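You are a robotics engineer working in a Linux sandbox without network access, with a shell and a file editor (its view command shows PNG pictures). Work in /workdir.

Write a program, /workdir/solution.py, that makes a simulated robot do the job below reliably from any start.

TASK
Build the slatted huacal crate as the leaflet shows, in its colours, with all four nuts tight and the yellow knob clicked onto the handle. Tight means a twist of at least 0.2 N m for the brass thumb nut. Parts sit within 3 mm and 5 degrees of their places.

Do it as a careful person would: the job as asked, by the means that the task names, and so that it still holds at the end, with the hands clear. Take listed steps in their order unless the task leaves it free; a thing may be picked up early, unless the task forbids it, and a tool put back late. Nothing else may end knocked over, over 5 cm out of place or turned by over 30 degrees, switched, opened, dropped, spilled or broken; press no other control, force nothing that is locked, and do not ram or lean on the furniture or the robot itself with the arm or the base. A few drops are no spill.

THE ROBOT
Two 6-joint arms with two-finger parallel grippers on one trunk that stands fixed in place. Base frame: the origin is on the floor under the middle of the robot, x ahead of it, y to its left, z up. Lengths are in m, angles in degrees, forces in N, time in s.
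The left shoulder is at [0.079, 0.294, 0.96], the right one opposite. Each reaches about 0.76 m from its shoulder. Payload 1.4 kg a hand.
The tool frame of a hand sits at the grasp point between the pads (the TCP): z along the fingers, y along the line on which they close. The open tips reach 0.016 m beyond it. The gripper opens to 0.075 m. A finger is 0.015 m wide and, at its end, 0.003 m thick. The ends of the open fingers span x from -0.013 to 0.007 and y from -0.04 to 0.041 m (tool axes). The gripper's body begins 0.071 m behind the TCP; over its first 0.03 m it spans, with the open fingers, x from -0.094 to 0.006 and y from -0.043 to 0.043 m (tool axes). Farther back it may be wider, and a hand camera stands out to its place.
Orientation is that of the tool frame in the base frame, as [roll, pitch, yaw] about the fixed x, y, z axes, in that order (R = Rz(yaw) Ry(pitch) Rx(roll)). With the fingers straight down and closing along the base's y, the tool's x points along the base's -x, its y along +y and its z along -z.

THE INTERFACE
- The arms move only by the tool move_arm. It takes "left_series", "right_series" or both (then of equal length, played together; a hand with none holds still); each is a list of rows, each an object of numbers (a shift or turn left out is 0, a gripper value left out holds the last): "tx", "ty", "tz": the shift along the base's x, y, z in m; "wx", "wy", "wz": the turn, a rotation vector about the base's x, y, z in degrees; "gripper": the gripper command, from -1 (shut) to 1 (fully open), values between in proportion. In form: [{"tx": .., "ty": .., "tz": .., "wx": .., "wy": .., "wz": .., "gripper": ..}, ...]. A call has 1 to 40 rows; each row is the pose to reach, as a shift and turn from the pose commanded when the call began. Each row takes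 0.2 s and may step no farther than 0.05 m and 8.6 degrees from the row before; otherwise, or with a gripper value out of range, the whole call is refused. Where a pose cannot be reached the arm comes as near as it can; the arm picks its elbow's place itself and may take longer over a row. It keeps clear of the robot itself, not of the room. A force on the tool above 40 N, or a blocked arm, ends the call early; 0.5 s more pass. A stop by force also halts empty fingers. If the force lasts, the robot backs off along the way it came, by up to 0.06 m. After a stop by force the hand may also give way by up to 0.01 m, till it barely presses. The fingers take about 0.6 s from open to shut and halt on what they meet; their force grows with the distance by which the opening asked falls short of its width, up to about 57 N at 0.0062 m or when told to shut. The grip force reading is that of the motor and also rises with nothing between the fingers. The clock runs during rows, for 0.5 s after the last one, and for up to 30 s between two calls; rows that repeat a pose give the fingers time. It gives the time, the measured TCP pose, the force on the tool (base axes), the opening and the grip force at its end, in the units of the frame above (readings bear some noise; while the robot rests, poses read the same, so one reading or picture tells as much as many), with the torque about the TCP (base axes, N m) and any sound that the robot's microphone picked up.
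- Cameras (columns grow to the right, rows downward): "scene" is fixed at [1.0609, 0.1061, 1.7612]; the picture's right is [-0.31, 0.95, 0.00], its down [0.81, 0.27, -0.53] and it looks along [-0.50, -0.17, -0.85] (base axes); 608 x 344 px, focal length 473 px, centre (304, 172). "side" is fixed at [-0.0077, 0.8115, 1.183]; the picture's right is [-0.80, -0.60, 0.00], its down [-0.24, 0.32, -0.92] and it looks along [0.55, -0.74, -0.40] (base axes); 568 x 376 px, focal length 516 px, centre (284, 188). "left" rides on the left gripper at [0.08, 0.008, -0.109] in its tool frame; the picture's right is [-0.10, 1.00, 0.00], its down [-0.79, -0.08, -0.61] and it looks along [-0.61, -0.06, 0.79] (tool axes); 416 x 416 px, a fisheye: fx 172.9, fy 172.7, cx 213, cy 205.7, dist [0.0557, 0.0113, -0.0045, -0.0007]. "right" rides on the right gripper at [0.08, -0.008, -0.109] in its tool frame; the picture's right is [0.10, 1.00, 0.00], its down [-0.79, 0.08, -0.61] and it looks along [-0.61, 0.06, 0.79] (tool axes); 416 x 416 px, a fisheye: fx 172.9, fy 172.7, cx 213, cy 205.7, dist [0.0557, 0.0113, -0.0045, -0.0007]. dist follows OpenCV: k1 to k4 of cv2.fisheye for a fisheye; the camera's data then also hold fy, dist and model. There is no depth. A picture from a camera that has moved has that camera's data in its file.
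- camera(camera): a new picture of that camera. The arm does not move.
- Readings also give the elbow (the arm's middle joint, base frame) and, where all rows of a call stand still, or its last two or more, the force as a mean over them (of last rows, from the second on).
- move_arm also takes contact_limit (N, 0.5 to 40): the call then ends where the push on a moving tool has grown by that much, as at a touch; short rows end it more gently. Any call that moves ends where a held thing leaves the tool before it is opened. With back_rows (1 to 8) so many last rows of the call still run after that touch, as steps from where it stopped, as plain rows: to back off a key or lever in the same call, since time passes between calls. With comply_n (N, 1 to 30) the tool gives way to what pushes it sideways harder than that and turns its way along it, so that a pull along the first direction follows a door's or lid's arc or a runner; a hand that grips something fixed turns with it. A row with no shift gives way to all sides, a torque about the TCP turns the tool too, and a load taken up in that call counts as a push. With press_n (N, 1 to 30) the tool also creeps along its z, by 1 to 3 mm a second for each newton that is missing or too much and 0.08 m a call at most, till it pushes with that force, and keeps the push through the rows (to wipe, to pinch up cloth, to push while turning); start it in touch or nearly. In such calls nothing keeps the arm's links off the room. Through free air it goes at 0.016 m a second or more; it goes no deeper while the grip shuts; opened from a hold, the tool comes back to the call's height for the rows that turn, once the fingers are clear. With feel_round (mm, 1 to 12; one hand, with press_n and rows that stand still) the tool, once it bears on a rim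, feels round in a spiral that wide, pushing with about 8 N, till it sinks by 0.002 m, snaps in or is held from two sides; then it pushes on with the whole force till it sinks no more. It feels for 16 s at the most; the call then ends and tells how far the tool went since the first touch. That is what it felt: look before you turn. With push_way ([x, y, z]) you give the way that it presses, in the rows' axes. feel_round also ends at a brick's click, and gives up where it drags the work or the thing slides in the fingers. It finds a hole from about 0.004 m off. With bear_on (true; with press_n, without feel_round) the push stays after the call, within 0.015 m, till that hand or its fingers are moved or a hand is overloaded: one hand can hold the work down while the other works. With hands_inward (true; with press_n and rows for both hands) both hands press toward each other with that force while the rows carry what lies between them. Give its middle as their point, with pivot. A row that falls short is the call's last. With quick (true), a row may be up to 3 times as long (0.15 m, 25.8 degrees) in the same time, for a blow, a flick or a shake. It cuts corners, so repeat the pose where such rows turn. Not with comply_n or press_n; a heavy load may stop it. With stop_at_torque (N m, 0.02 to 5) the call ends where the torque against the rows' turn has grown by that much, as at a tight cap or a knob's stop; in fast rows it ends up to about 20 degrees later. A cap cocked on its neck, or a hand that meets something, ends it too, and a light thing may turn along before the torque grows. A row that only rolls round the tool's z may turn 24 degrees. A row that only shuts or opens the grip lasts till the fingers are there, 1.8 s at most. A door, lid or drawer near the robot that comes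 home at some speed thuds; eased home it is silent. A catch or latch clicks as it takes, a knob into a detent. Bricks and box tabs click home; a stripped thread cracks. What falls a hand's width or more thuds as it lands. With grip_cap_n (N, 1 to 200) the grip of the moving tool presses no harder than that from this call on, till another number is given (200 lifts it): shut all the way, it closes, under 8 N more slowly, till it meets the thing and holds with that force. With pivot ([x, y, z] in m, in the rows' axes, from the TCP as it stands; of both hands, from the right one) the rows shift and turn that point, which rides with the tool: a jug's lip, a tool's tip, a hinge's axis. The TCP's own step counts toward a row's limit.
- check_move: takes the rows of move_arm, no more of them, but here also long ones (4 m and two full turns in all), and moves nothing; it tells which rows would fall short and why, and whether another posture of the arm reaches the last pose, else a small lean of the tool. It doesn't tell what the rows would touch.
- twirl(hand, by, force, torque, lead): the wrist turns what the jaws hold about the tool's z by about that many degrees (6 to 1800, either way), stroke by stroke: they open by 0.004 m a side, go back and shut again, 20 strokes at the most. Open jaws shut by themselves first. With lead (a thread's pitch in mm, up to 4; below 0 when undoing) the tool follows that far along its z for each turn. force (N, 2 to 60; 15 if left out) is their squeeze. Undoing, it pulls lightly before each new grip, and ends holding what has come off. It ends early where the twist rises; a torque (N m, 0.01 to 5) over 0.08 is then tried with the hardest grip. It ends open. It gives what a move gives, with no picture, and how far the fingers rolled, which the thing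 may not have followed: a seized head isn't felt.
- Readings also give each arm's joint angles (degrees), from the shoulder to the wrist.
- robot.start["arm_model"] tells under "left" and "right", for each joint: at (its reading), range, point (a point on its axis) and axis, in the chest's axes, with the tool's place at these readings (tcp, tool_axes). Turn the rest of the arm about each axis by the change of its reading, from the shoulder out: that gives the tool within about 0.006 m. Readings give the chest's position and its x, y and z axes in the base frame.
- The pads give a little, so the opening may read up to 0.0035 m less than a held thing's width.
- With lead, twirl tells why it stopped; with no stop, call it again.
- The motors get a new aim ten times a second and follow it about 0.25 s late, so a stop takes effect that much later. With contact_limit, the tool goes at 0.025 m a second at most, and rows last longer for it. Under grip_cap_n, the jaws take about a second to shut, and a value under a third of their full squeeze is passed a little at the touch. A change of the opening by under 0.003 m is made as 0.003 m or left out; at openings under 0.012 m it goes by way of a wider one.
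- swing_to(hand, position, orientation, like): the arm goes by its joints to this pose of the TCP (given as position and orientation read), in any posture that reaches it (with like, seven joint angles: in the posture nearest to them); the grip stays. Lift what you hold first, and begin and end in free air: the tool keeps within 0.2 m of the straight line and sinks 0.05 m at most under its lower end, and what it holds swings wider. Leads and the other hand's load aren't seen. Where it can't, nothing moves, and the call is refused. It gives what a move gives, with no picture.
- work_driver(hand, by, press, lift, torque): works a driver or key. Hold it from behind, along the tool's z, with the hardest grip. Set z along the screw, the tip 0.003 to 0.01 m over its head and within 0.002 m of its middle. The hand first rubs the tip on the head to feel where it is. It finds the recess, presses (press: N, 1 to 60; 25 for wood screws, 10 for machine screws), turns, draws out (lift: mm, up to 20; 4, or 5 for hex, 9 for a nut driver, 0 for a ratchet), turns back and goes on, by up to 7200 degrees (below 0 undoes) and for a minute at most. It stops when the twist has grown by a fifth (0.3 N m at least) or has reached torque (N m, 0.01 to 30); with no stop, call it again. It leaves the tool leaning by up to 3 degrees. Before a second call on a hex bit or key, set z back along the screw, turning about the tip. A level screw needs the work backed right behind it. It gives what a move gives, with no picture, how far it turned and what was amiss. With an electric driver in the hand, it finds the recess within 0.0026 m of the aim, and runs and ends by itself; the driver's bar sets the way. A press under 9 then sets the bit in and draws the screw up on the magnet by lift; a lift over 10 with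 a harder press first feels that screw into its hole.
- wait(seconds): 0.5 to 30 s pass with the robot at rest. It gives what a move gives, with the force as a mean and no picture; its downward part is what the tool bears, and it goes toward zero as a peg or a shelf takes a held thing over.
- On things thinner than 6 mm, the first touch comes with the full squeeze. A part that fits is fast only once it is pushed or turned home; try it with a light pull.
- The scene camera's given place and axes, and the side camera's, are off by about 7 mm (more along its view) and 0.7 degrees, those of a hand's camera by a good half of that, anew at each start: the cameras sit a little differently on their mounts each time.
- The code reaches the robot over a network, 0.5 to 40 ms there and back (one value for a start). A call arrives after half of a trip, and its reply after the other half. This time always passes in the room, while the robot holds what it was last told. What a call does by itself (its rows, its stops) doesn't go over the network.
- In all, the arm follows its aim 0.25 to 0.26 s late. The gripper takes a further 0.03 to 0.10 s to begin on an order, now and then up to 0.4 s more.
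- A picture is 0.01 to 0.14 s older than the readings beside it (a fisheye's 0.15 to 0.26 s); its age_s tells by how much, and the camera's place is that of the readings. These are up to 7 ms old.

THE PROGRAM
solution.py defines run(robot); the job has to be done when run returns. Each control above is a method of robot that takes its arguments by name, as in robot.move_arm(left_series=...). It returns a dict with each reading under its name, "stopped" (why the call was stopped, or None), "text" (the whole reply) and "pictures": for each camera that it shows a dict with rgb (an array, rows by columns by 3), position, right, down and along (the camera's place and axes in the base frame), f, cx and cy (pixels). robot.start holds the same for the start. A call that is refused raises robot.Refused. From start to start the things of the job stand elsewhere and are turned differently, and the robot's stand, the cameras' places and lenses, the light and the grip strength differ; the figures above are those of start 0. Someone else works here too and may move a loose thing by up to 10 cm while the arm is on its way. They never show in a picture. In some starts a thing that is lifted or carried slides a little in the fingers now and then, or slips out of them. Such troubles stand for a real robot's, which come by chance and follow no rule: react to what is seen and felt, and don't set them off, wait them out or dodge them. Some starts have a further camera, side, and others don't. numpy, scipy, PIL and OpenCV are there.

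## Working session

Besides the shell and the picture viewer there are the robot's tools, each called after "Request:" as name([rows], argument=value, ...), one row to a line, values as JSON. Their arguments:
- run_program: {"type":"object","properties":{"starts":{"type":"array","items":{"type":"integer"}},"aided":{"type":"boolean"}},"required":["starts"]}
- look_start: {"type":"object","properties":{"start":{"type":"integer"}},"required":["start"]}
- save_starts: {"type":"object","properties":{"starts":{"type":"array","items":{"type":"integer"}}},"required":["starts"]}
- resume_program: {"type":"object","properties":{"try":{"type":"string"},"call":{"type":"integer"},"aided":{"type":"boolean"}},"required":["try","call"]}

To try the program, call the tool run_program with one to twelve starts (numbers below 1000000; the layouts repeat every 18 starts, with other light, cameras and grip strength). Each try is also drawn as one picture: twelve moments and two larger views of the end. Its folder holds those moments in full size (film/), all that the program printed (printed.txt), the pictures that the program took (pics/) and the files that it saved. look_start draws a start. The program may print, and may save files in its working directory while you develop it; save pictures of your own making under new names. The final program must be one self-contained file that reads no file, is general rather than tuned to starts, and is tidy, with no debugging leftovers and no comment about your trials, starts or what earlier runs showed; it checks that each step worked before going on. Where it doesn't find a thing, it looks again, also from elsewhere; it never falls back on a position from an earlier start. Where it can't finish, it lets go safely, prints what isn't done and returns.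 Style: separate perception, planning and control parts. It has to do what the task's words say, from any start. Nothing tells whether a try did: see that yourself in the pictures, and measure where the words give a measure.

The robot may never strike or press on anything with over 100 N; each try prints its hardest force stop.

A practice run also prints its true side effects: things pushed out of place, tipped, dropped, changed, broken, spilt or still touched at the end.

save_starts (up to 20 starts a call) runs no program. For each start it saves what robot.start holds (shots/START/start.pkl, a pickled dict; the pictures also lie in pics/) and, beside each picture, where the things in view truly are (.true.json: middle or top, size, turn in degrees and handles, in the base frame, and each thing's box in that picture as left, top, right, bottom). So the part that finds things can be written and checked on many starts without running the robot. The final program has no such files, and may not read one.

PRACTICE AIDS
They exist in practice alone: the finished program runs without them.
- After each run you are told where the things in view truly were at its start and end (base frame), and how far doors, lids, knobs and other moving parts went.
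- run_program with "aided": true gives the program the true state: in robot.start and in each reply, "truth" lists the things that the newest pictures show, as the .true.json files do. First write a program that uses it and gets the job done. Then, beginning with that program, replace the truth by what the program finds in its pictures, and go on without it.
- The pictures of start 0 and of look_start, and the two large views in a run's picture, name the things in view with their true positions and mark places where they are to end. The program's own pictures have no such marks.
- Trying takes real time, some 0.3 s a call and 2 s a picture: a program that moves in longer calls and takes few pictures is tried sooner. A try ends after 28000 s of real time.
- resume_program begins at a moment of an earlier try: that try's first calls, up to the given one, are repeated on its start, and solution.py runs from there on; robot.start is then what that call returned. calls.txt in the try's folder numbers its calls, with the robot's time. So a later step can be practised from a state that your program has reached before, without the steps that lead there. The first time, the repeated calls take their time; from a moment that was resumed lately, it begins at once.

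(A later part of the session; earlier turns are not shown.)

```bash
cd /workdir; cat src/e_detect.py src/f_world.py
```

```text
# --------------------------------------------------------------------------------------
# Perception: finding parts by their colours
# --------------------------------------------------------------------------------------

# A typical colour, and the spread of log(R/G), log(B/G) and log(brightness) about it.
TINT = {'table': ((98, 128, 121), (0.07, 0.05, 0.3)), 'wood': ((208, 184, 124), (0.06, 0.08, 0.19)),
        'red': ((198, 76, 73), (0.24, 0.1, 0.24)), 'white': ((236, 246, 236), (0.06, 0.06, 0.16)),
        'green': ((84, 166, 92), (0.13, 0.15, 0.24)), 'blue': ((37, 64, 106), (0.12, 0.14, 0.45)),
        'rod': ((126, 88, 58), (0.09, 0.1, 0.28)), 'yellow': ((152, 131, 46), (0.1, 0.25, 0.45))}
CELL = 0.003


def tint_shares(view):
    """For each tint, how far each pixel belongs to it."""
    def features(rgb):
        c = np.log(rgb + np.float32(8))
        return c[..., 0] - c[..., 1], c[..., 2] - c[..., 1], np.log(rgb.sum(-1) / 3 + 1)

    if not hasattr(view, 'tints'):
        seen, likeness = features(view.rgb), {}
        for name, (colour, spreads) in TINT.items():
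            plain, bright = (features(np.minimum(np.float32(colour) * k, view.ceiling)) for k in (1.0, 1.25))
            lows, highs = np.minimum(plain, bright), np.maximum(plain, bright)
            highs[2] = plain[2]
            likeness[name] = np.exp(-0.5 * sum(((f - np.clip(f, low, high)) / np.float32(spread)) ** 2
                                               for f, low, high, spread in zip(seen, lows, highs, spreads)))
        total = sum(likeness.values()) + np.float32(0.004)
        view.tints = {name: value / total for name, value in likeness.items()}
    return view.tints


def grid(xs, ys):
    return [(x, y) for x in xs for y in ys]


def stencil(kind):
    """A lying part's tint and height, points that should show that tint, and points around that should not."""
    if kind == 'floor':
        x, y = POST_X + DECK_RIM, POST_Y + DECK_RIM
        inside = grid(np.linspace(0.01 - x, x - 0.01, 8), np.linspace(0.01 - y, y - 0.01, 5))
        outside = grid(np.linspace(-x, x, 8), (y + 0.012, -y - 0.012)) + grid((x + 0.012, -x - 0.012), np.linspace(-y, y, 6))
        return 'wood', DECK_TOP, inside, outside
    if kind in ROUND:
        ring = np.array([(math.cos(a), math.sin(a)) for a in np.arange(10) * math.pi / 5])
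        return 'yellow', NUT_H, 0.008 * ring, 0.024 * ring
    if kind == 'rod':
        end = ROD_L / 2 - 0.007
        inside = grid(np.linspace(-end, end, 14), (0,)) + grid((-end,), (0.007, -0.007))
        outside = grid(np.linspace(0.03 - end, end - 0.04, 6), (0.016, -0.016)) + grid((end, end - 0.01), (0.011, -0.011))
        return 'rod', ROD_Z + 0.002, inside, outside + grid((end + 0.018, -end - 0.022), (0, 0))
    if kind == 'rest':
        end = REST_L / 2 - 0.008
        outside = grid(np.linspace(-end, end, 6), (0.03, -0.03)) + grid((end + 0.022, -end - 0.022), (0.014, -0.014))
        return 'wood', 0.008, grid(np.linspace(-end, end, 10), (0.014, -0.014)), outside
    half = POST_Y if kind in ('short', 'blue') else POST_X
    inside = grid(np.linspace(0.01 - half, half - 0.01, 10), (0.004, -0.004)) + grid((half + 0.007, -half - 0.007), (0.005, -0.005))
    sides = (half, half - 0.015, 0.015 - half, -half) if kind == 'blue' else np.linspace(-half, half, 6)
    outside = grid(sides, (0.021, -0.021)) + grid((half + 0.024, -half - 0.024), (0.005, 0, -0.005))
    return 'wood' if kind == 'short' else kind, SLAT_H, inside, outside


def sightings(view, kind, reach, least=0.45):
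    """Rough poses, best first, at which the picture looks like a part of this kind on the table."""
    tint, height, inside, outside = stencil(kind)
    xs, ys = (a[np.abs(a - c) < reach + 0.13]
              for a, c in zip((np.arange(0.05, 0.98, CELL), np.arange(-0.92, 0.92, CELL)), view.pose[:2, 3]))
    x, y = np.meshgrid(xs, ys, indexing='ij')
    uv = view.pixels(np.stack([x, y, np.full(x.shape, TABLE_Z + height)], -1))
    seen = view.sees(uv).astype(np.float32)
    share = view.sample(uv, tint_shares(view)[tint]) * seen
    near = np.hypot(x - view.pose[0, 3], y - view.pose[1, 3]) < reach
    size, stride = (25, 3) if kind == 'floor' else (11, 2) if kind == 'rest' else (5, 1)
    chosen = near & (cv2.blur(share, (size, size)) > (0.3 if kind in ('rod', 'rest') else 0.45))
    centres = np.argwhere(chosen)
    centres = centres[(centres % stride == 0).all(1) & (centres.sum(1) % 2 == 0)]
    if not len(centres):
        return []
    pad = 50
    share, unseen = np.pad(share, pad), np.pad(1 - seen, pad, constant_values=1)
    spoil, width = (1.2 * share + 0.4 * unseen).ravel(), share.shape[1]
    yaws = np.radians(np.arange(0, 1 if kind in ROUND else 360 if kind == 'rod' else 180, 5))
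    places = (centres + pad) @ (width, 1)
    scores = np.zeros((len(yaws), len(centres)))
    for row, yaw in zip(scores, yaws):
        a, b = (np.rint(np.array(p) @ rot_z(yaw)[:2, :2].T / CELL).astype(int) @ (width, 1) for p in (inside, outside))
        row[:] = (share.ravel()[places + a[:, None]] + 0.3 * unseen.ravel()[places + a[:, None]]).mean(0)
        hopeful = row > least
        row[hopeful] -= spoil[places[hopeful] + b[:, None]].mean(0)
    best, found = scores.max(0), []
    room = (0.1, 0.1) if kind == 'floor' else (0.018, 0.018) if kind in ROUND else (0.06, 0.016)
    while best.max() > least and len(found) < KIT[kind] + 4:
        k = best.argmax()
        T = pose((xs[centres[k, 0]], ys[centres[k, 1]], TABLE_Z), rot_z(yaws[scores[:, k].argmax()]))
        found.append(T)
        best[(np.abs((centres - centres[k]) * CELL @ T[:2, :2]) < room).all(1)] = 0
    return found


def looks_right(view, body, others):
    """Whether the body shows its own colour, its holes are dark and, lying loose, it has the table around it."""
    tint, height, inside, outside = stencil(body.kind)
    eye = view.pose[:3, 3]

    def visible(points, owner):
        uv = view.pixels(apply(body.pose, points))
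        return uv[view.sees(uv) & (cast(eye, view.rays(uv), [body] + others)[3] == owner)]

    def level(points, z):
        return np.column_stack([points, np.full(len(points), z)])

    def mean(uv, image, default):
        return view.sample(uv, image).mean() if len(uv) else default

    shares, luma = tint_shares(view), view.rgb @ LUMA
    own = visible(level(inside, height), 0)
    if len(own) < 0.4 * len(inside) or mean(own, shares[tint], 0) < 0.5:
        return False
    if mean(visible(level(1.15 * np.array(outside), 0), -1), shares['table'], 1) < 0.35:
        return False
    holes = [centre for centre, axis, _ in body.shape.holes if axis[2]]
    if body.kind == 'knob':
        return mean(visible([(0, 0, KNOB_H + KNOB_CAP_H)], 0), luma, 0) > 0.93 * mean(own, luma, 0)
    return not holes or mean(visible(holes, 0), luma, math.inf) < 0.88 * max(mean(own, luma, 0), 90 * (tint == 'blue'))


def overlap(a, b):
    """Whether two lying parts would take up the same room."""
    if {a.kind, b.kind} == {'rod', 'rest'}:
        return False
    for one, other in ((a, b), (b, a)):
        points = apply(inv(other.pose) @ one.pose, np.pad(stencil(one.kind)[2], ((0, 0), (0, 1))))
        if (np.abs(points[:, :2]) < np.abs(other.shape.edges[:, :2]).max(0)).all(1).mean() > 0.25:
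            return True
    return False


def find(view, kinds, known=(), reach=0.42):
    """The parts of these kinds that lie on the table in this view, apart from the known ones."""
    rated = []
    for kind in kinds:
        for T in sightings(view, kind, reach):
            body = Body(kind, T).may_slide(0.008, 0.08)
            if not any(overlap(body, other) for other in known):
                matched, expected = fit(view, [body], reaches=(6, 3, 2, 1.5), others=known).agreement()
                if matched[0] > max(0.5 * expected[0], 12):
                    rated.append((matched[0] * (matched[0] / expected[0]) ** 2, body))
    found = []
    for _, body in sorted(rated, key=lambda pair: -pair[0]):
        if not any(overlap(body, other) for other in found) and looks_right(view, body, found + list(known)):
            found.append(body)
    return found


def rough_slats(view):
    """The floor and the slats that a view clearly shows, free to follow its camera over the table."""
    found = []
    for kind in dict.fromkeys(('floor',) + LAYERS):
        for T in sightings(view, kind, 0.35, 0.6)[:KIT[kind]]:
            body = Body(kind, T).may_slide(0.05, 0.15)
            if not any(overlap(body, other) for other in found):
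                found.append(body)
    return found


# --------------------------------------------------------------------------------------
# Perception: calibration and the map of the table
# --------------------------------------------------------------------------------------

MAP_CELL, MAP_CORNER, MAP_SIZE = 0.002, np.array([0.0, -0.9]), (480, 900)


def cells(points):
    """Rows and columns of the map under these points."""
    ij = np.rint((np.asarray(points)[..., :2] - MAP_CORNER) / MAP_CELL).astype(int)
    return np.clip(ij[..., 0], 0, MAP_SIZE[0] - 1), np.clip(ij[..., 1], 0, MAP_SIZE[1] - 1)


def disc(radius):
    n = round(radius / MAP_CELL)
    return (np.hypot(*np.mgrid[-n:n + 1, -n:n + 1]) < n + 0.5).astype(np.uint8)


def draw_heights(heights, body):
    """Raise a map of heights over the table to the body's top."""
    corners = np.array([(x, y, z) for x in (1, -1) for y in (1, -1) for z in (1, -1)])
    ring = np.arange(12) * math.pi / 6
    solids = [centre + half * corners for centre, half, _ in body.shape.boxes]
    for centre, axis, radius, half, *_ in body.shape.cylinders:
        u = np.roll(np.abs(axis), 1)
        rim = centre + radius * (np.outer(np.cos(ring), u) + np.outer(np.sin(ring), np.cross(axis, u)))
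        solids.append(np.vstack([rim + half * axis, rim - half * axis]))
    for solid in solids:
        points = apply(body.pose, solid)
        i, j = cells(points)
        window = heights[i.min():i.max() + 1, j.min():j.max() + 1]
        patch = np.zeros(window.shape, np.float32)
        outline = cv2.convexHull(np.column_stack([j - j.min(), i - i.min()]).astype(np.int32))
        np.maximum(window, cv2.fillConvexPoly(patch, outline, float(points[:, 2].max() - TABLE_Z)), out=window)
    return heights


def height_map(bodies):
    heights = np.zeros(MAP_SIZE, np.float32)
    for body in bodies:
        draw_heights(heights, body)
    return heights


class Shot:
    """A survey picture, the arm's joints when it was taken, and the parts found in it."""

    def __init__(self, hand):
        self.hand, self.joints, self.view, self.found = hand, hand.joints, hand.view(), []


class Calibration:
    """The errors of both arms, found from survey shots."""

    DOUBT = np.repeat([0.004, 0.006, 0.035], (3, 3, 6))
    PLAY = np.repeat([0.0007, 0.002], 3)

    def __init__(self, hands, shots):
        self.hands, self.shots = hands, shots
        self.doubt, self.play = np.tile(self.DOUBT, len(hands)), np.tile(self.PLAY, len(shots))
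        self.errors = np.concatenate([hand.model.errors for hand in hands])

    def cameras(self, errors):
        for hand, own in zip(self.hands, errors.reshape(len(self.hands), -1)):
            hand.model.set_errors(own.copy())
        return [shot.hand.model.tool(shot.joints) @ shot.hand.mount for shot in self.shots]

    def _solve(self, misfit):
        self.errors = least_squares(lambda e: np.r_[misfit(self.cameras(e)), e / self.doubt], self.errors,
                                    loss='soft_l1', x_scale=self.doubt, ftol=1e-3, max_nfev=20).x
        for shot, T in zip(self.shots, self.cameras(self.errors)):
            shot.view.pose = T

    def by_edges(self, shown, reaches):
        """From the edges of the given bodies in each shot."""
        def steps(starts, ends):
            return np.concatenate([own_step(A, B) for A, B in zip(starts, ends)])

        views = [shot.view for shot in self.shots]
        before = self.cameras(self.errors)
        moves = np.array([steps(before, self.cameras(self.errors + change)) for change in np.diag(self.doubt)])
        fit_views(views, shown, moves.T @ moves + np.diag(self.play ** 2), reaches)
        self._solve(lambda cameras: steps(cameras, [view.pose for view in views]) / self.play)

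    def by_pairs(self, gate):
        """From the places of parts that were found in two shots."""
        shots = self.shots
        pairs = [(i, j, a, b) for i, one in enumerate(shots) for j, other in enumerate(shots[:i])
                 for a in one.found for b in other.found if same_part(a, b, 0.12 if KIT[a.kind] == 1 else gate)]
        sighted = [(i, body) for i, shot in enumerate(shots) for body in shot.found]
        taken_by, bodies = [i for i, _ in sighted], [body for _, body in sighted]
        first, second = ([bodies.index(pair[k]) for pair in pairs] for k in (2, 3))
        before = np.array([shot.view.pose for shot in shots])
        rays = np.array([apply(inv(before[i]), body.position) for i, body in sighted])

        def places(cameras):
            T = np.array(cameras)[taken_by]
            d = np.einsum('nij,nj->ni', T[:, :3, :3], rays)
            return T[:, :3, 3] + d * (TABLE_Z - T[:, 2, 3:]) / d[:, 2:]

        def misfit(cameras):
            p = places(cameras)
            return np.r_[(p[first] - p[second])[:, :2].ravel() / 0.003, (np.array(cameras) - before)[:, 2].ravel() / 0.01]

        self._solve(misfit)
        for (i, body), place in zip(sighted, places([shot.view.pose for shot in shots])):
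            body.pose = pose(place, rot_z(yaw_of(shots[i].view.pose @ inv(before[i]) @ body.pose)))


def same_part(a, b, distance):
    turn = wrap(yaw_of(a.pose) - yaw_of(b.pose), math.pi)
    return a.kind == b.kind and norm(a.position - b.position) < distance and (a.kind in ROUND or abs(turn) < 0.2)


def merge_findings(shots, known=()):
    """One body for each part: the nearest sighting of those that most shots agree on."""
    sighted = sorted(((norm(body.position - shot.view.pose[:3, 3]), body) for shot in shots for body in shot.found),
                     key=lambda pair: pair[0])
    groups = []
    for distance, body in sighted:
        group = next((g for g in groups if same_part(g[0], body, 0.015)), None)
        if group is None:
            groups.append([body, 1 / distance])
        else:
            group[1] += 1 / distance
    bodies = list(known)
    for body, _ in sorted(groups, key=lambda g: (g[0].kind not in ('floor', 'rod'), -g[1])):
        if sum(b.kind == body.kind for b in bodies) < KIT[body.kind] and not any(overlap(body, b) for b in bodies):
            bodies.append(body)
    return bodies[len(known):]


def table_maps(views, bodies):
    """Where the table is, and where something stands on it that is no part of the kit."""
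    step = 3
    i, j = np.mgrid[:MAP_SIZE[0]:step, :MAP_SIZE[1]:step] + (step - 1) / 2
    points = np.stack([i * MAP_CELL + MAP_CORNER[0], j * MAP_CELL + MAP_CORNER[1], np.full(i.shape, TABLE_Z)], -1)
    bare = np.zeros(i.shape, np.uint8)
    for view in views:
        uv = view.pixels(points)
        near = norm(points - view.pose[:3, 3], axis=-1) < 0.55
        bare |= near & view.sees(uv) & (view.sample(uv, tint_shares(view)['table']) > 0.7)
    bare = cv2.resize(cv2.morphologyEx(bare, cv2.MORPH_OPEN, np.ones((3, 3))), MAP_SIZE[::-1], interpolation=cv2.INTER_NEAREST)
    table = cv2.fillConvexPoly(np.zeros_like(bare), cv2.convexHull(cv2.findNonZero(bare)), 1)
    parts = cv2.dilate((height_map(bodies) > 0).astype(np.uint8), disc(0.012))
    return table > 0, cv2.morphologyEx(table & ~(bare | parts) & 1, cv2.MORPH_OPEN, disc(0.02)) > 0


# --------------------------------------------------------------------------------------
# Perception: keeping track of the parts
# --------------------------------------------------------------------------------------

POSTS = np.array([(x, y, 0.0) for x in (POST_X, -POST_X) for y in (POST_Y, -POST_Y)])
HALF_TURN = pose(rotation=rot_z(math.pi))


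def slat_places(layer):
    """The two places of a layer's slats on the floor."""
    z = DECK_TOP + layer * SLAT_H
    if layer % 2:
        return [pose((0, y, z)) for y in (POST_Y, -POST_Y)]
    return [pose((x, 0, z), rot_z(math.pi / 2)) for x in (POST_X, -POST_X)]


class Crate(Body):
    """The floor with all that has been put on it."""

    def __init__(self, T):
        super().__init__('floor', T)
        self.parts = []

    def add(self, kind, place):
        self.parts.append((kind, place))
        self.shape = self.shape.joined(SHAPES[kind], place)

    def free(self, places):
        return [T for T in places if all(norm(T[:3, 3] - taken[:3, 3]) > 0.005 for _, taken in self.parts)]


class Scene:
    """What is believed to be where, checked against every new picture."""

    def __init__(self, bodies, table, clutter):
        self.crate = Crate(next(b.pose for b in bodies if b.kind == 'floor'))
        self.loose = [b for b in bodies if b.kind != 'floor']
        self.table, self.clutter = table, clutter

    @property
    def bodies(self):
        return [self.crate] + self.loose

    def of_kind(self, kind):
        return [b for b in self.loose if b.kind == kind]

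    def missing(self):
        kinds = [b.kind for b in self.bodies] + [kind for kind, _ in self.crate.parts]
        return [kind for kind in KIT if kinds.count(kind) < KIT[kind]]

    def look(self, hand, focus=None):
        """Fix the hand's pose by the parts in view, and their poses and that of its load by the hand."""
        view = hand.view()
        expected, load = view.pose.copy(), [body for body, _ in hand.load]
        near = [b for b in self.bodies if b not in load and norm(b.position - expected[:3, 3]) < 0.3 + b.shape.radius]
        for body in near:
            body.may_slide(*((0.005, 0.05) if body in (focus, self.crate) else (0.001, 0.01)))
        doubtful = []
        if near:
            matched, shown = fit(view, near, (0.002, 0.007), (7, 4, 2.5, 1.5, 1.5), load).agreement()
            hand.correct(view.pose @ inv(expected))
            doubtful = [(b, m) for b, m, n in zip(near, matched, shown) if n >= 14 and m < (0.75 if b is focus else 0.45) * n]
            log('    look', hand.robot.n, (own_step(expected, view.pose)[:3] * 1e3).round(1), np.degrees(norm(own_step(expected, view.pose)[3:])).round(2), ' '.join('%s%s%d/%d' % ('*' * (b is focus), b.kind[:3], m, n) for b, m, n in zip(near, matched, shown) if b in (focus, self.crate) or b in dict(doubtful)))  # dev
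        if load:
            self._look_at_load(hand, view, near)
        for body, matched in doubtful:
            self._look_for(view, body, matched)
        return view

    def _look_at_load(self, hand, view, others):
        """The load may sit a little along the fingers from where it was gripped, or have slid or tipped between them."""
        body, hold = hand.load[0]
        others = others + [b for b, _ in hand.load[1:]]
        across, upright = np.abs(hold[1, :3]) > 0.7, np.array([False, False, True])

        def attempt(doubt, slide=0.0, tip=0.0):
            body.pose, body.doubt = hand.tool @ pose(rotation=rot_y(tip)) @ hold @ pose((slide, 0, 0)), doubt
            edges = fit(view, [body], (0, 0), (6, 4, 2.5, 1.5, 1.5), others, Outline if body.kind == 'nut' else Edges)
            return *(count[0] for count in edges.agreement()), body.pose

        best = attempt(np.r_[np.where(across, 0.0005, np.where(upright, 0.0003, 0.002)), 0, 0, 0 if body.kind in ROUND else 0.008])
        first = best  # dev
        loose = np.r_[np.where(across, 0.0005, 0.003), np.where(across, 0.05, 0.008)]
        for slide, tip in ((0, 0), (0.008, 0), (-0.008, 0), (0, 0.1), (0, -0.1), (0.016, 0), (-0.016, 0), (0, 0.2), (0, -0.2)):
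            if best[0] < 0.7 * best[1]:
                best = max(best, attempt(loose, slide, tip), key=lambda result: result[0] if result is best else 0.8 * result[0] - 2)
        log('      load %d/%d %d/%d' % (*first[:2], *best[:2]), (own_step(hand.tool @ hold, best[2])[:3] * 1e3).round(1), np.degrees(own_step(hand.tool @ hold, best[2])[3:]).round(1))  # dev
        change = inv(hand.tool) @ best[2] @ inv(hold) if best[0] >= 0.4 * best[1] else np.eye(4)
        hand.carry([(b, change @ T) for b, T in hand.load])

    def _look_for(self, view, body, matched):
        """A part doesn't look as it should: it may have been moved, or be gone from there."""
        others = [b for b in self.bodies if b is not body]
        found = find(view, [body.kind], others, 0.35) if not (body is self.crate and self.crate.parts) else []
        found = [b for b in found if fit(view, [b], reaches=(2, 1.5), others=others).agreement()[0][0] > 1.15 * matched]
        if found:
            body.pose = min(found, key=lambda b: norm(b.position - body.position)).pose
            log('      refound', body.kind, body.position)  # dev
        elif body is not self.crate and bare_share(view, body, others) > 0.4:
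            self.loose.remove(body)
            log('      gone', body.kind, body.position)  # dev


def bare_share(view, body, others):
    """How much of where the body would be seen shows the table instead."""
    _, height, inside, _ = stencil(body.kind)
    uv = view.pixels(apply(body.pose, np.column_stack([inside, np.full(len(inside), height)])))
    uv = uv[view.sees(uv) & (cast(view.pose[:3, 3], view.rays(uv), [body] + others)[3] == 0)]
    return view.sample(uv, tint_shares(view)['table']).mean() if len(uv) > 3 else math.nan
```

```bash
cd /workdir; cat src/g_plan.py
```

```text
# --------------------------------------------------------------------------------------
# Planning: room for the hand
# --------------------------------------------------------------------------------------

JOINT_MARGIN = math.radians(5)
CLEARANCES = ((0.002, 0.0), (0.006, 0.004), (0.014, 0.012))
SHOULDER_BAR = ((0.0, -0.46), (0.168, 0.46), 0.87)
HOVER = 0.045


class Setback(Exception):
    """A step didn't go as planned. Looking again and planning anew may mend it."""


def spread(a, b, spacing):
    a, b = np.asarray(a, float), np.asarray(b, float)
    return np.linspace(a, b, 1 + math.ceil(norm(b - a) / spacing))


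@functools.lru_cache(None)
def hand_points(opening):
    """Points on the underside of the hand, and which of the clearances each one needs."""
    finger = np.array([(7, 23, -60), (7, 11, -26), (7, 6.3, -14), (7, 2.8, 6), (7, 1, 14), (4.5, 0.5, 16), (-5, 0.5, 16),
                       (-14, 2.8, 6), (-31, 6.3, -14), (-41, 11, -26), (-56, 19, -44), (-94, 23, -56)]) / 1000
    outer = np.vstack([spread(a, b, 0.005) for a, b in zip(finger, finger[1:])])
    points = fingers(np.vstack([spread(p * (1, 0, 1), p, 0.007) for p in outer]), opening)
    for y in np.linspace(-0.045, 0.045, 10):
        points += [spread((-0.094, y, -0.06), (0.008, y, -0.06), 0.009), spread((0.008, y, -0.06), (0.008, y, -0.087), 0.009)]
    for a in np.linspace(-1.6, 1.6, 9):
        x, y = 0.029 * math.cos(a) - 0.044, 0.029 * math.sin(a)
        points.append(spread((x, y, -0.09), (x, y, -0.2), 0.01))
    for y in (-0.008, 0.008):
        points.append(spread((-0.015, 0, -0.107), (0.075, y, -0.107), 0.007))
        points.append(np.mgrid[-1:2, -1:2, -1:2].reshape(3, -1).T * 0.011 @ rot_y(-0.66).T + (0.086, y, -0.117))
    points = np.vstack(points)
    return points, (points[:, 2] < -0.012).astype(int)


def outline_points(shape):
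    """Points along all edges of a shape and under its cylinders."""
    below = [spread(c - half * axis, c + half * axis, 0.006) - r * UP * (1 - abs(axis[2])) for c, axis, r, half, *_ in shape.cylinders]
    return np.vstack([shape.edges[::2, :3], *below])


class Room:
    """Heights of all that stands on the table, widened by each of the clearances."""

    def __init__(self, scene, without=(), more=()):
        heights = height_map([b for b in scene.bodies if b not in without] + list(more))
        heights[scene.clutter] = np.maximum(heights[scene.clutter], 0.2)
        rows, columns = cells(SHOULDER_BAR[:2])
        heights[slice(*rows), slice(*columns)] = SHOULDER_BAR[2] - TABLE_Z
        self.heights = np.array([cv2.dilate(heights, disc(aside)) + TABLE_Z + above for aside, above in CLEARANCES])

    def clear(self, poses, points, levels):
        p = np.einsum('...ij,nj->...ni', poses[..., :3, :3], points, optimize=True) + poses[..., None, :3, 3]
        return (p[..., 2] >= self.heights[(np.minimum(levels, len(CLEARANCES) - 1), *cells(p))]).all(-1)

    def fits_hand(self, poses, opening, roomier=0):
        points, levels = hand_points(round(opening, 3))
        return self.clear(poses, points, levels + roomier)


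def backed(poses, distance):
    """Tool poses drawn back, between straight up and along the fingers."""
    poses = np.array(poses)
    poses[..., :3, 3] += distance * unit(UP - poses[..., :3, 2])
    return poses


def reach_costs(model, poses):
    """Zero for poses well within the arm's range, infinite for those outside it."""
    margin = model.margin(poses)
    return np.where(margin > JOINT_MARGIN, np.maximum(0, 1 - margin / 0.4), np.inf)


def raised(model, T, height):
    """The nearest pose within reach that is at least this high and turned the same way."""
    outward = rot_z(model.bearing(T[:3, 3]))[:, 0]
    for shift in sorted(np.arange(-0.16, 0.1, 0.02), key=abs):
        candidate = shifted(T, outward * shift + UP * max(0.0, height - T[2, 3]))
        if model.margin(candidate) > JOINT_MARGIN / 2:
            return candidate
    return None


def plan_route(hand, room, goal, opening):
    """The corners of the lowest way to the goal that keeps the hand and its load clear."""
    model, start = hand.model, hand.tool
    if model.margin(goal) < 0:
        raise Setback('a pose is out of reach')
    load = [apply(hold, outline_points(body.shape)) for body, hold in hand.load]

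    def blocked(A, B, roomier):
        path = model.swing(A, B, 0.008)
        clear = room.fits_hand(path, opening, roomier)
        for points in load:
            clear &= room.clear(path, points, min(roomier, 1) * 2)
        return np.sum(~clear)

    options = []
    for height in np.arange(0.79, 1.04, 0.02):
        up, down = raised(model, start, height), raised(model, goal, height)
        if up is not None and down is not None and not blocked(up, down, 2):
            options.append((blocked(start, up, 0) + blocked(down, goal, 0), len(options), [up, down, goal]))
            if options[-1][0] == 0:
                break
    if not options:
        raise Setback('there is no free way')
    return min(options)[2]


# --------------------------------------------------------------------------------------
# Planning: grasps
# --------------------------------------------------------------------------------------

TIP_CORNERS = np.array([(0.007, 0, 0.014), (0.0045, 0, 0.016), (-0.005, 0, 0.016)])
PAD = np.array([0.0, 0.0, 0.010])
LEANS = (0, 10, 18, 25, 32, 39, 45)


class Grasps:
    """Ways to hold one kind of part: tool poses in its frame, its width there, and a cost for each."""

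    def __init__(self, rows):
        self.poses, self.widths, self.costs = (np.array(column) for column in zip(*rows))

    @staticmethod
    def at(x, low, heading, lean):
        """The pads meet the part at x, and the fingertips end this high over its underside."""
        T = hand_pose((0, 0, 0), heading, lean)
        return shifted(T, (x, 0, 0) - apply(T, PAD) * (1, 1, 0) + UP * (low - apply(T, TIP_CORNERS)[:, 2].min()))


def bar_grasps(half, extra_cost=0.0):
    offsets = np.r_[-half - 0.003, np.arange(0.062 - half, -half + 0.008, -0.014), np.arange(0.076 - half, 0.02, 0.014)]
    return [(Grasps.at(end * s, 0.002, 90 - 90 * end, lean), SLAT_W, extra_cost + 8 * abs(s) + abs(lean - 20) / 100)
            for end in (1, -1) for s in offsets for lean in LEANS]


def round_grasps(width, leans):
    return [(Grasps.at(0, 0.002, heading, lean), width, abs(lean) / 100) for heading in range(0, 360, 15) for lean in leans]


def kit_grasps():
    grasps = {kind: bar_grasps(POST_X) for kind in ('red', 'white', 'green')}
    grasps['short'] = bar_grasps(POST_Y)
    grasps['blue'] = [(Grasps.at(0, LUG_TOP - 0.026, heading, lean), LUG_W if heading % 180 else LUG_T, abs(lean - 15) / 100)
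                      for heading in (0, 90, 180, 270) for lean in LEANS]
    grasps['nut'] = round_grasps(2 * NUT_R, LEANS)
    grasps['knob'] = round_grasps(2 * KNOB_R, (-40, -30, -20, -10) + LEANS)
    grasps['rest'] = [(Grasps.at(x * (REST_L - REST_BLOCK) / 2, 0.003, heading, lean), REST_W, abs(lean - 15) / 100)
                      for x in (1, -1) for heading in (0, 180) for lean in LEANS]
    grasps['rod'] = [(Grasps.at((HEAD_L - ROD_L) / 2, ROD_Z - 0.009, 0, lean), 2 * HEAD_R, abs(lean - 30) / 100) for lean in LEANS]
    return {kind: Grasps(rows) for kind, rows in grasps.items()}


GRASPS = kit_grasps()
PLAY_NARROW, PLAY_WIDE = 0.009, 0.016


def grasp_costs(model, room, poses, widths):
    """What it costs to bring the open fingers to each of these tool poses; infinite where they can't get there."""
    costs = np.maximum(reach_costs(model, poses), reach_costs(model, backed(poses, HOVER)))
    for width in set(widths):
        chosen = np.flatnonzero(np.isfinite(costs) & (widths == width))
        way = np.array([backed(poses[chosen], d) for d in (0, 0.015, 0.03, HOVER)])
        costs[chosen[~room.fits_hand(way, width + PLAY_NARROW).all(0)]] = np.inf
        costs[chosen] += 0.5 * ~room.fits_hand(way[0], width + PLAY_WIDE) + 0.3 * ~room.fits_hand(way[1], width + PLAY_WIDE, 1)
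    return costs


def pick_costs(hand, scene, body):
    grasps = GRASPS[body.kind]
    riders = scene.of_kind('rod') if body.kind == 'rest' else []
    costs = grasps.costs + grasp_costs(hand.model, Room(scene, [body] + riders), body.pose @ grasps.poses, grasps.widths)
    return costs


def lowest_release(model, room, seat, grasp, width):
    """How far above its seat a slat held like this has to be let go, and the cost of the way there."""
    top = TABLE_Z + POST_TOP - seat[2, 3]
    lifts = np.r_[np.arange(0, top, 0.003), top + 0.012, top + 0.025]
    poses = np.array([shifted(seat @ grasp, UP * lift) for lift in lifts])
    cost = reach_costs(model, poses[[0, -1]]).max()
    if not np.isfinite(cost):
        return 0.0, cost
    blocked = np.flatnonzero(~room.fits_hand(poses, width + PLAY_NARROW))
    drop = lifts[blocked[-1]] + 0.003 if len(blocked) else 0.0
    return drop, cost + 40 * drop if drop < min(0.035, top - 0.02) or not len(blocked) else np.inf


# --------------------------------------------------------------------------------------
# Planning: places to put things down
# --------------------------------------------------------------------------------------

def free_spots(scene, body, without, reserved):
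    """Poses on the table at which the body would lie clear of everything and outside the reserved area."""
    taken = (height_map([b for b in scene.bodies if b not in without]) > 0) | scene.clutter | reserved
    taken = cv2.dilate(taken.astype(np.uint8), disc(0.02)) | cv2.dilate((~scene.table).astype(np.uint8), disc(0.014))
    footprint = np.vstack([apply(inv(body.pose) @ b.pose, outline_points(b.shape)) for b in without])
    footprint = np.unique(np.round(footprint * (1, 1, 0) / 0.004), axis=0) * 0.004
    x, y = np.mgrid[0.22:0.64:0.02, -0.64:0.65:0.02].reshape(2, -1)
    centres = np.column_stack([x, y, np.full(len(x), TABLE_Z)])
    centres = centres[taken[cells(centres)] == 0]
    spots = []
    for yaw in np.arange(24) * math.pi / 12:
        R = rot_z(yaw)
        spots += [pose(p, R) for p in centres[~taken[cells(centres[:, None] + footprint @ R.T)].any(1)]]
    return np.array(spots).reshape(-1, 4, 4)


def plan_relay(scene, hands, body, wanted, reserved, ledges=()):
    """A hand, a grasp and a spot, so that afterwards one of the wanted (hand, tool pose, width) can take the body.

    Where there is no such spot, one that is nearer to a hand that is wanted."""
    grasps = GRASPS[body.kind]
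    moved = [body] + (scene.of_kind('rod') if body.kind == 'rest' else [])
    room = Room(scene, moved)
    spots = np.concatenate([free_spots(scene, body, moved, reserved), np.reshape(ledges, (-1, 4, 4))])
    if not len(spots):
        return None
    homes = np.array([hand.model.chain.base[:2] + (0.34, 0) for hand in {hand for hand, _, _ in wanted}])
    away = norm(spots[:, None, :2, 3] - homes, axis=2).min(1)
    onward = np.array([reach_costs(hand.model, spots @ T) for hand, T, _ in wanted])
    must_leave = reserved[cells(apply(body.pose, body.shape.edges[:, :3]))].any()
    progress = must_leave | (away < norm(body.position[:2] - homes, axis=1).min() - 0.04)
    worth = np.minimum(onward.min(0), np.where(progress, 5, np.inf)) + 3 * away + norm(spots[:, :2, 3] - body.position[:2], axis=1)
    options = []
    for hand in hands:
        costs = pick_costs(hand, scene, body)
        for g in np.argsort(costs)[:8]:
            total = costs[g] + worth + reach_costs(hand.model, spots @ grasps.poses[g])
            options += [(total[s], hand, g, s) for s in np.argsort(total)[:150] if np.isfinite(total[s])]
    for _, hand, g, s in sorted(options, key=lambda option: option[0]):
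        takers = [(hand, grasps.poses[g], grasps.widths[g])] + ([wanted[onward[:, s].argmin()]] if np.isfinite(onward[:, s].min()) else [])
        if all(np.isfinite(grasp_costs(h.model, room, (spots[s] @ T)[None], np.array([w]))[0]) for h, T, w in takers):
            return hand, g, spots[s]
    return None


# --------------------------------------------------------------------------------------
# Planning: dragging things over the table
# --------------------------------------------------------------------------------------

POST_GRIP_Z = 0.078


def dragged(states, handles, shifts, gyration, steps=8):
    """States (x, y, yaw) that a thing passes when a point of it is pulled straight and it turns freely about that point."""
    x, y, yaw = np.moveaxis(np.asarray(states, float), -1, 0)
    r = (handles[..., 0] + 1j * handles[..., 1]) * np.exp(1j * yaw)
    point, step = x + 1j * y + r, (shifts[..., 0] + 1j * shifts[..., 1]) / steps
    path = []
    for _ in range(steps):
        turn = (r.conjugate() * step).imag / (gyration ** 2 + np.abs(r) ** 2)
        point, r, yaw = point + step, r * np.exp(1j * turn), yaw + turn
        path.append(np.stack([(point - r).real, (point - r).imag, yaw], -1))
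    return np.stack(path, -2)


def state_of(T):
    return np.array([T[0, 3], T[1, 3], yaw_of(T)])


def pose_of(state):
    return pose((state[0], state[1], TABLE_Z), rot_z(state[2]))


def rim(half_length, half_width):
    corners = [(half_length, half_width, 0), (-half_length, half_width, 0), (-half_length, -half_width, 0), (half_length, -half_width, 0)]
    return np.vstack([spread(a, b, 0.018) for a, b in zip(corners, corners[1:] + corners[:1])])


def placed(states, points):
    """Where points of a thing lie in each of its states."""
    z = (points[:, 0] + 1j * points[:, 1]) * np.exp(1j * states[..., 2:]) + states[..., :1] + 1j * states[..., 1:2]
    return np.stack([z.real, z.imag], -1)


DECK_OUTLINE = rim(POST_X + DECK_RIM, POST_Y + DECK_RIM)


def station_miss(states, station):
    """How far the floor is from its station, in units of what is allowed."""
    return np.maximum(norm(states[..., :2] - station[:2], axis=-1) / 0.012,
                      np.abs(wrap(states[..., 2] - station[2], math.pi)) / 0.09)


def plan_floor_strokes(scene, hands, station):
    """Series of pulls at the posts that bring the floor to its station, best first: (post, shift, states passed) each."""
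    in_the_way = cv2.dilate((height_map(scene.loose) > 0).astype(np.float32), disc(0.004))
    in_the_way += 30 * (scene.clutter | ~scene.table)
    bases = np.array([hand.model.chain.base[:2] for hand in hands])
    post, angle, length = (a.ravel() for a in np.meshgrid(range(4), np.arange(24) * math.pi / 12, (0.012, 0.025, 0.04, 0.06, 0.09, 0.12, 0.16)))
    shifts = length[:, None] * np.column_stack([np.cos(angle), np.sin(angle)])
    beam, done = [(0.0, state_of(scene.crate.pose), [])], []
    for _ in range(6):
        options = []
        for spent, state, strokes in beam:
            paths = dragged(state, POSTS[post], shifts, 0.1)
            start = placed(state, POSTS)[post]
            reach = np.maximum(*(norm(p[:, None] - bases, axis=2) for p in (start, start + shifts))).min(1)
            cost = spent + 1 + 3 * length + 30 * np.maximum(reach - 0.53, 0) + np.where(reach > 0.58, np.inf, 0)
            cost += 0.1 * in_the_way[cells(placed(paths[:, 1::2], DECK_OUTLINE))].sum((1, 2))
            ends = paths[:, -1]
            left = 25 * norm(ends[:, :2] - station[:2], axis=1) + 2.5 * np.abs(wrap(ends[:, 2] - station[2], math.pi))
            options += [(cost[k] + left[k], cost[k], ends[k], strokes + [(post[k], shifts[k], paths[k])]) for k in np.argsort(cost + left)[:40]]
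        options.sort(key=lambda option: option[0])
        done += [o for o in options if station_miss(o[2], station) < 0.7]
        distinct = {tuple(np.round(o[2] / (0.015, 0.015, 0.12))): o for o in options[::-1] if station_miss(o[2], station) >= 0.7}
        beam = [o[1:] for o in sorted(distinct.values(), key=lambda option: option[0])[:25]]
    return [o[3] for o in sorted(done, key=lambda option: option[0]) + options if np.isfinite(o[0])]


def plan_post_pull(scene, hands, post, shift, states):
    """A hand and its tool pose at the post, from where it can make this pull."""
    point = apply(scene.crate.pose, POSTS[post] + UP * POST_GRIP_Z)
    without_post = cv2.circle(np.ones(MAP_SIZE, np.uint8), tuple(int(c) for c in cells(point)[::-1]), 12, 0, -1) == 0
    rooms = [Room(scene), Room(scene, [scene.crate], [Body('floor', pose_of(states[-1]))])]
    rooms[0].heights[:, without_post] = TABLE_Z + DECK_TOP
    rooms[1].heights[:, np.roll(without_post, np.rint(shift / MAP_CELL).astype(int), (0, 1))] = TABLE_Z + DECK_TOP
    options = []
    for hand in hands:
        bearing = math.degrees(hand.model.bearing(point + np.r_[shift, 0] / 2))
        turns = [(turn, lean) for turn in (0, 20, -20, 40, -40, 60, -60) for lean in (15, 25, 35)]
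        poses = np.array([hand_pose(point, bearing + turn, lean) for turn, lean in turns])
        costs = np.array([abs(turn) / 200 + abs(lean - 25) / 100 for turn, lean in turns]) + hand.model.distance(point)
        for room, moved in zip(rooms, (poses, poses + pose(np.r_[shift, 0]) - np.eye(4))):
            costs += grasp_costs(hand.model, room, moved, np.full(len(poses), 0.02))
        options.append((costs.min(), hand, poses[costs.argmin()]))
    cost, hand, T = min(options, key=lambda option: option[0])
    return (hand, T) if np.isfinite(cost) else None


def plan_finger_drag(scene, hands, body):
    """A hand, its tool pose with the shut fingertips in a hole of a far slat, and a pull that brings the slat nearer."""
    room = Room(scene, [body])
    half = body.shape.holes[0][0][0]
    outline = rim(half + SLAT_END, SLAT_W / 2)
    options = []
    for hand, end in itertools.product(hands, (half, -half)):
        point = apply(body.pose, (end, 0, SLAT_H))
        bearing = hand.model.bearing(point)
        for lean, roll, turn in itertools.product((25, 35, 45, 52, 60), (0, 60, -60, 90, -90), (0, 20, -20)):
            R = hand_pose(point, math.degrees(bearing) + turn, lean)[:3, :3] @ rot_z(math.radians(roll))
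            corners = TIP_CORNERS @ R.T
            T = pose(point - corners[corners[:, 2].argmin()], R)
            cost = float(reach_costs(hand.model, T)) + lean / 100 + abs(roll) / 200 + abs(turn) / 100
            if np.isfinite(cost) and room.fits_hand(np.array([shifted(T, -0.004 * UP), backed(T, 0.02), backed(T, HOVER)]), 0.0).all():
                options.append((cost + 3 * hand.model.distance(point), hand, end, T))
    if not options:
        return None
    _, hand, end, T = min(options, key=lambda option: option[0])
    angle, length = (a.ravel() for a in np.meshgrid(hand.model.bearing(T[:3, 3]) + np.radians(np.arange(110, 251, 10)), np.arange(0.04, 0.17, 0.02)))
    shifts = length[:, None] * np.column_stack([np.cos(angle), np.sin(angle)])
    paths = dragged(state_of(body.pose), np.array([end, 0]), shifts, half / 2)
    crowding = (room.heights[2][cells(placed(paths, outline))] > TABLE_Z + 0.02).mean(2)
    grasps = GRASPS[body.kind]
    costs = 3 * length + 3 * crowding.mean(1) + 10 * crowding[:, -1]
    for k, shift in enumerate(shifts):
        way = line(T, shifted(T, np.r_[shift, 0]), 0.01, 1)
        poses = pose_of(paths[k, -1]) @ grasps.poses
        if room.fits_hand(way, 0.0).all() and np.isfinite(reach_costs(hand.model, way).max()):
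            costs[k] += min(3 + 10 * hand.model.distance(way[-1, :3, 3]), (grasps.costs + grasp_costs(hand.model, room, poses, grasps.widths)).min())
        else:
            costs[k] = np.inf
    k = costs.argmin()
    return (hand, T, np.r_[shifts[k], 0], paths[k, -1]) if np.isfinite(costs[k]) else None
```

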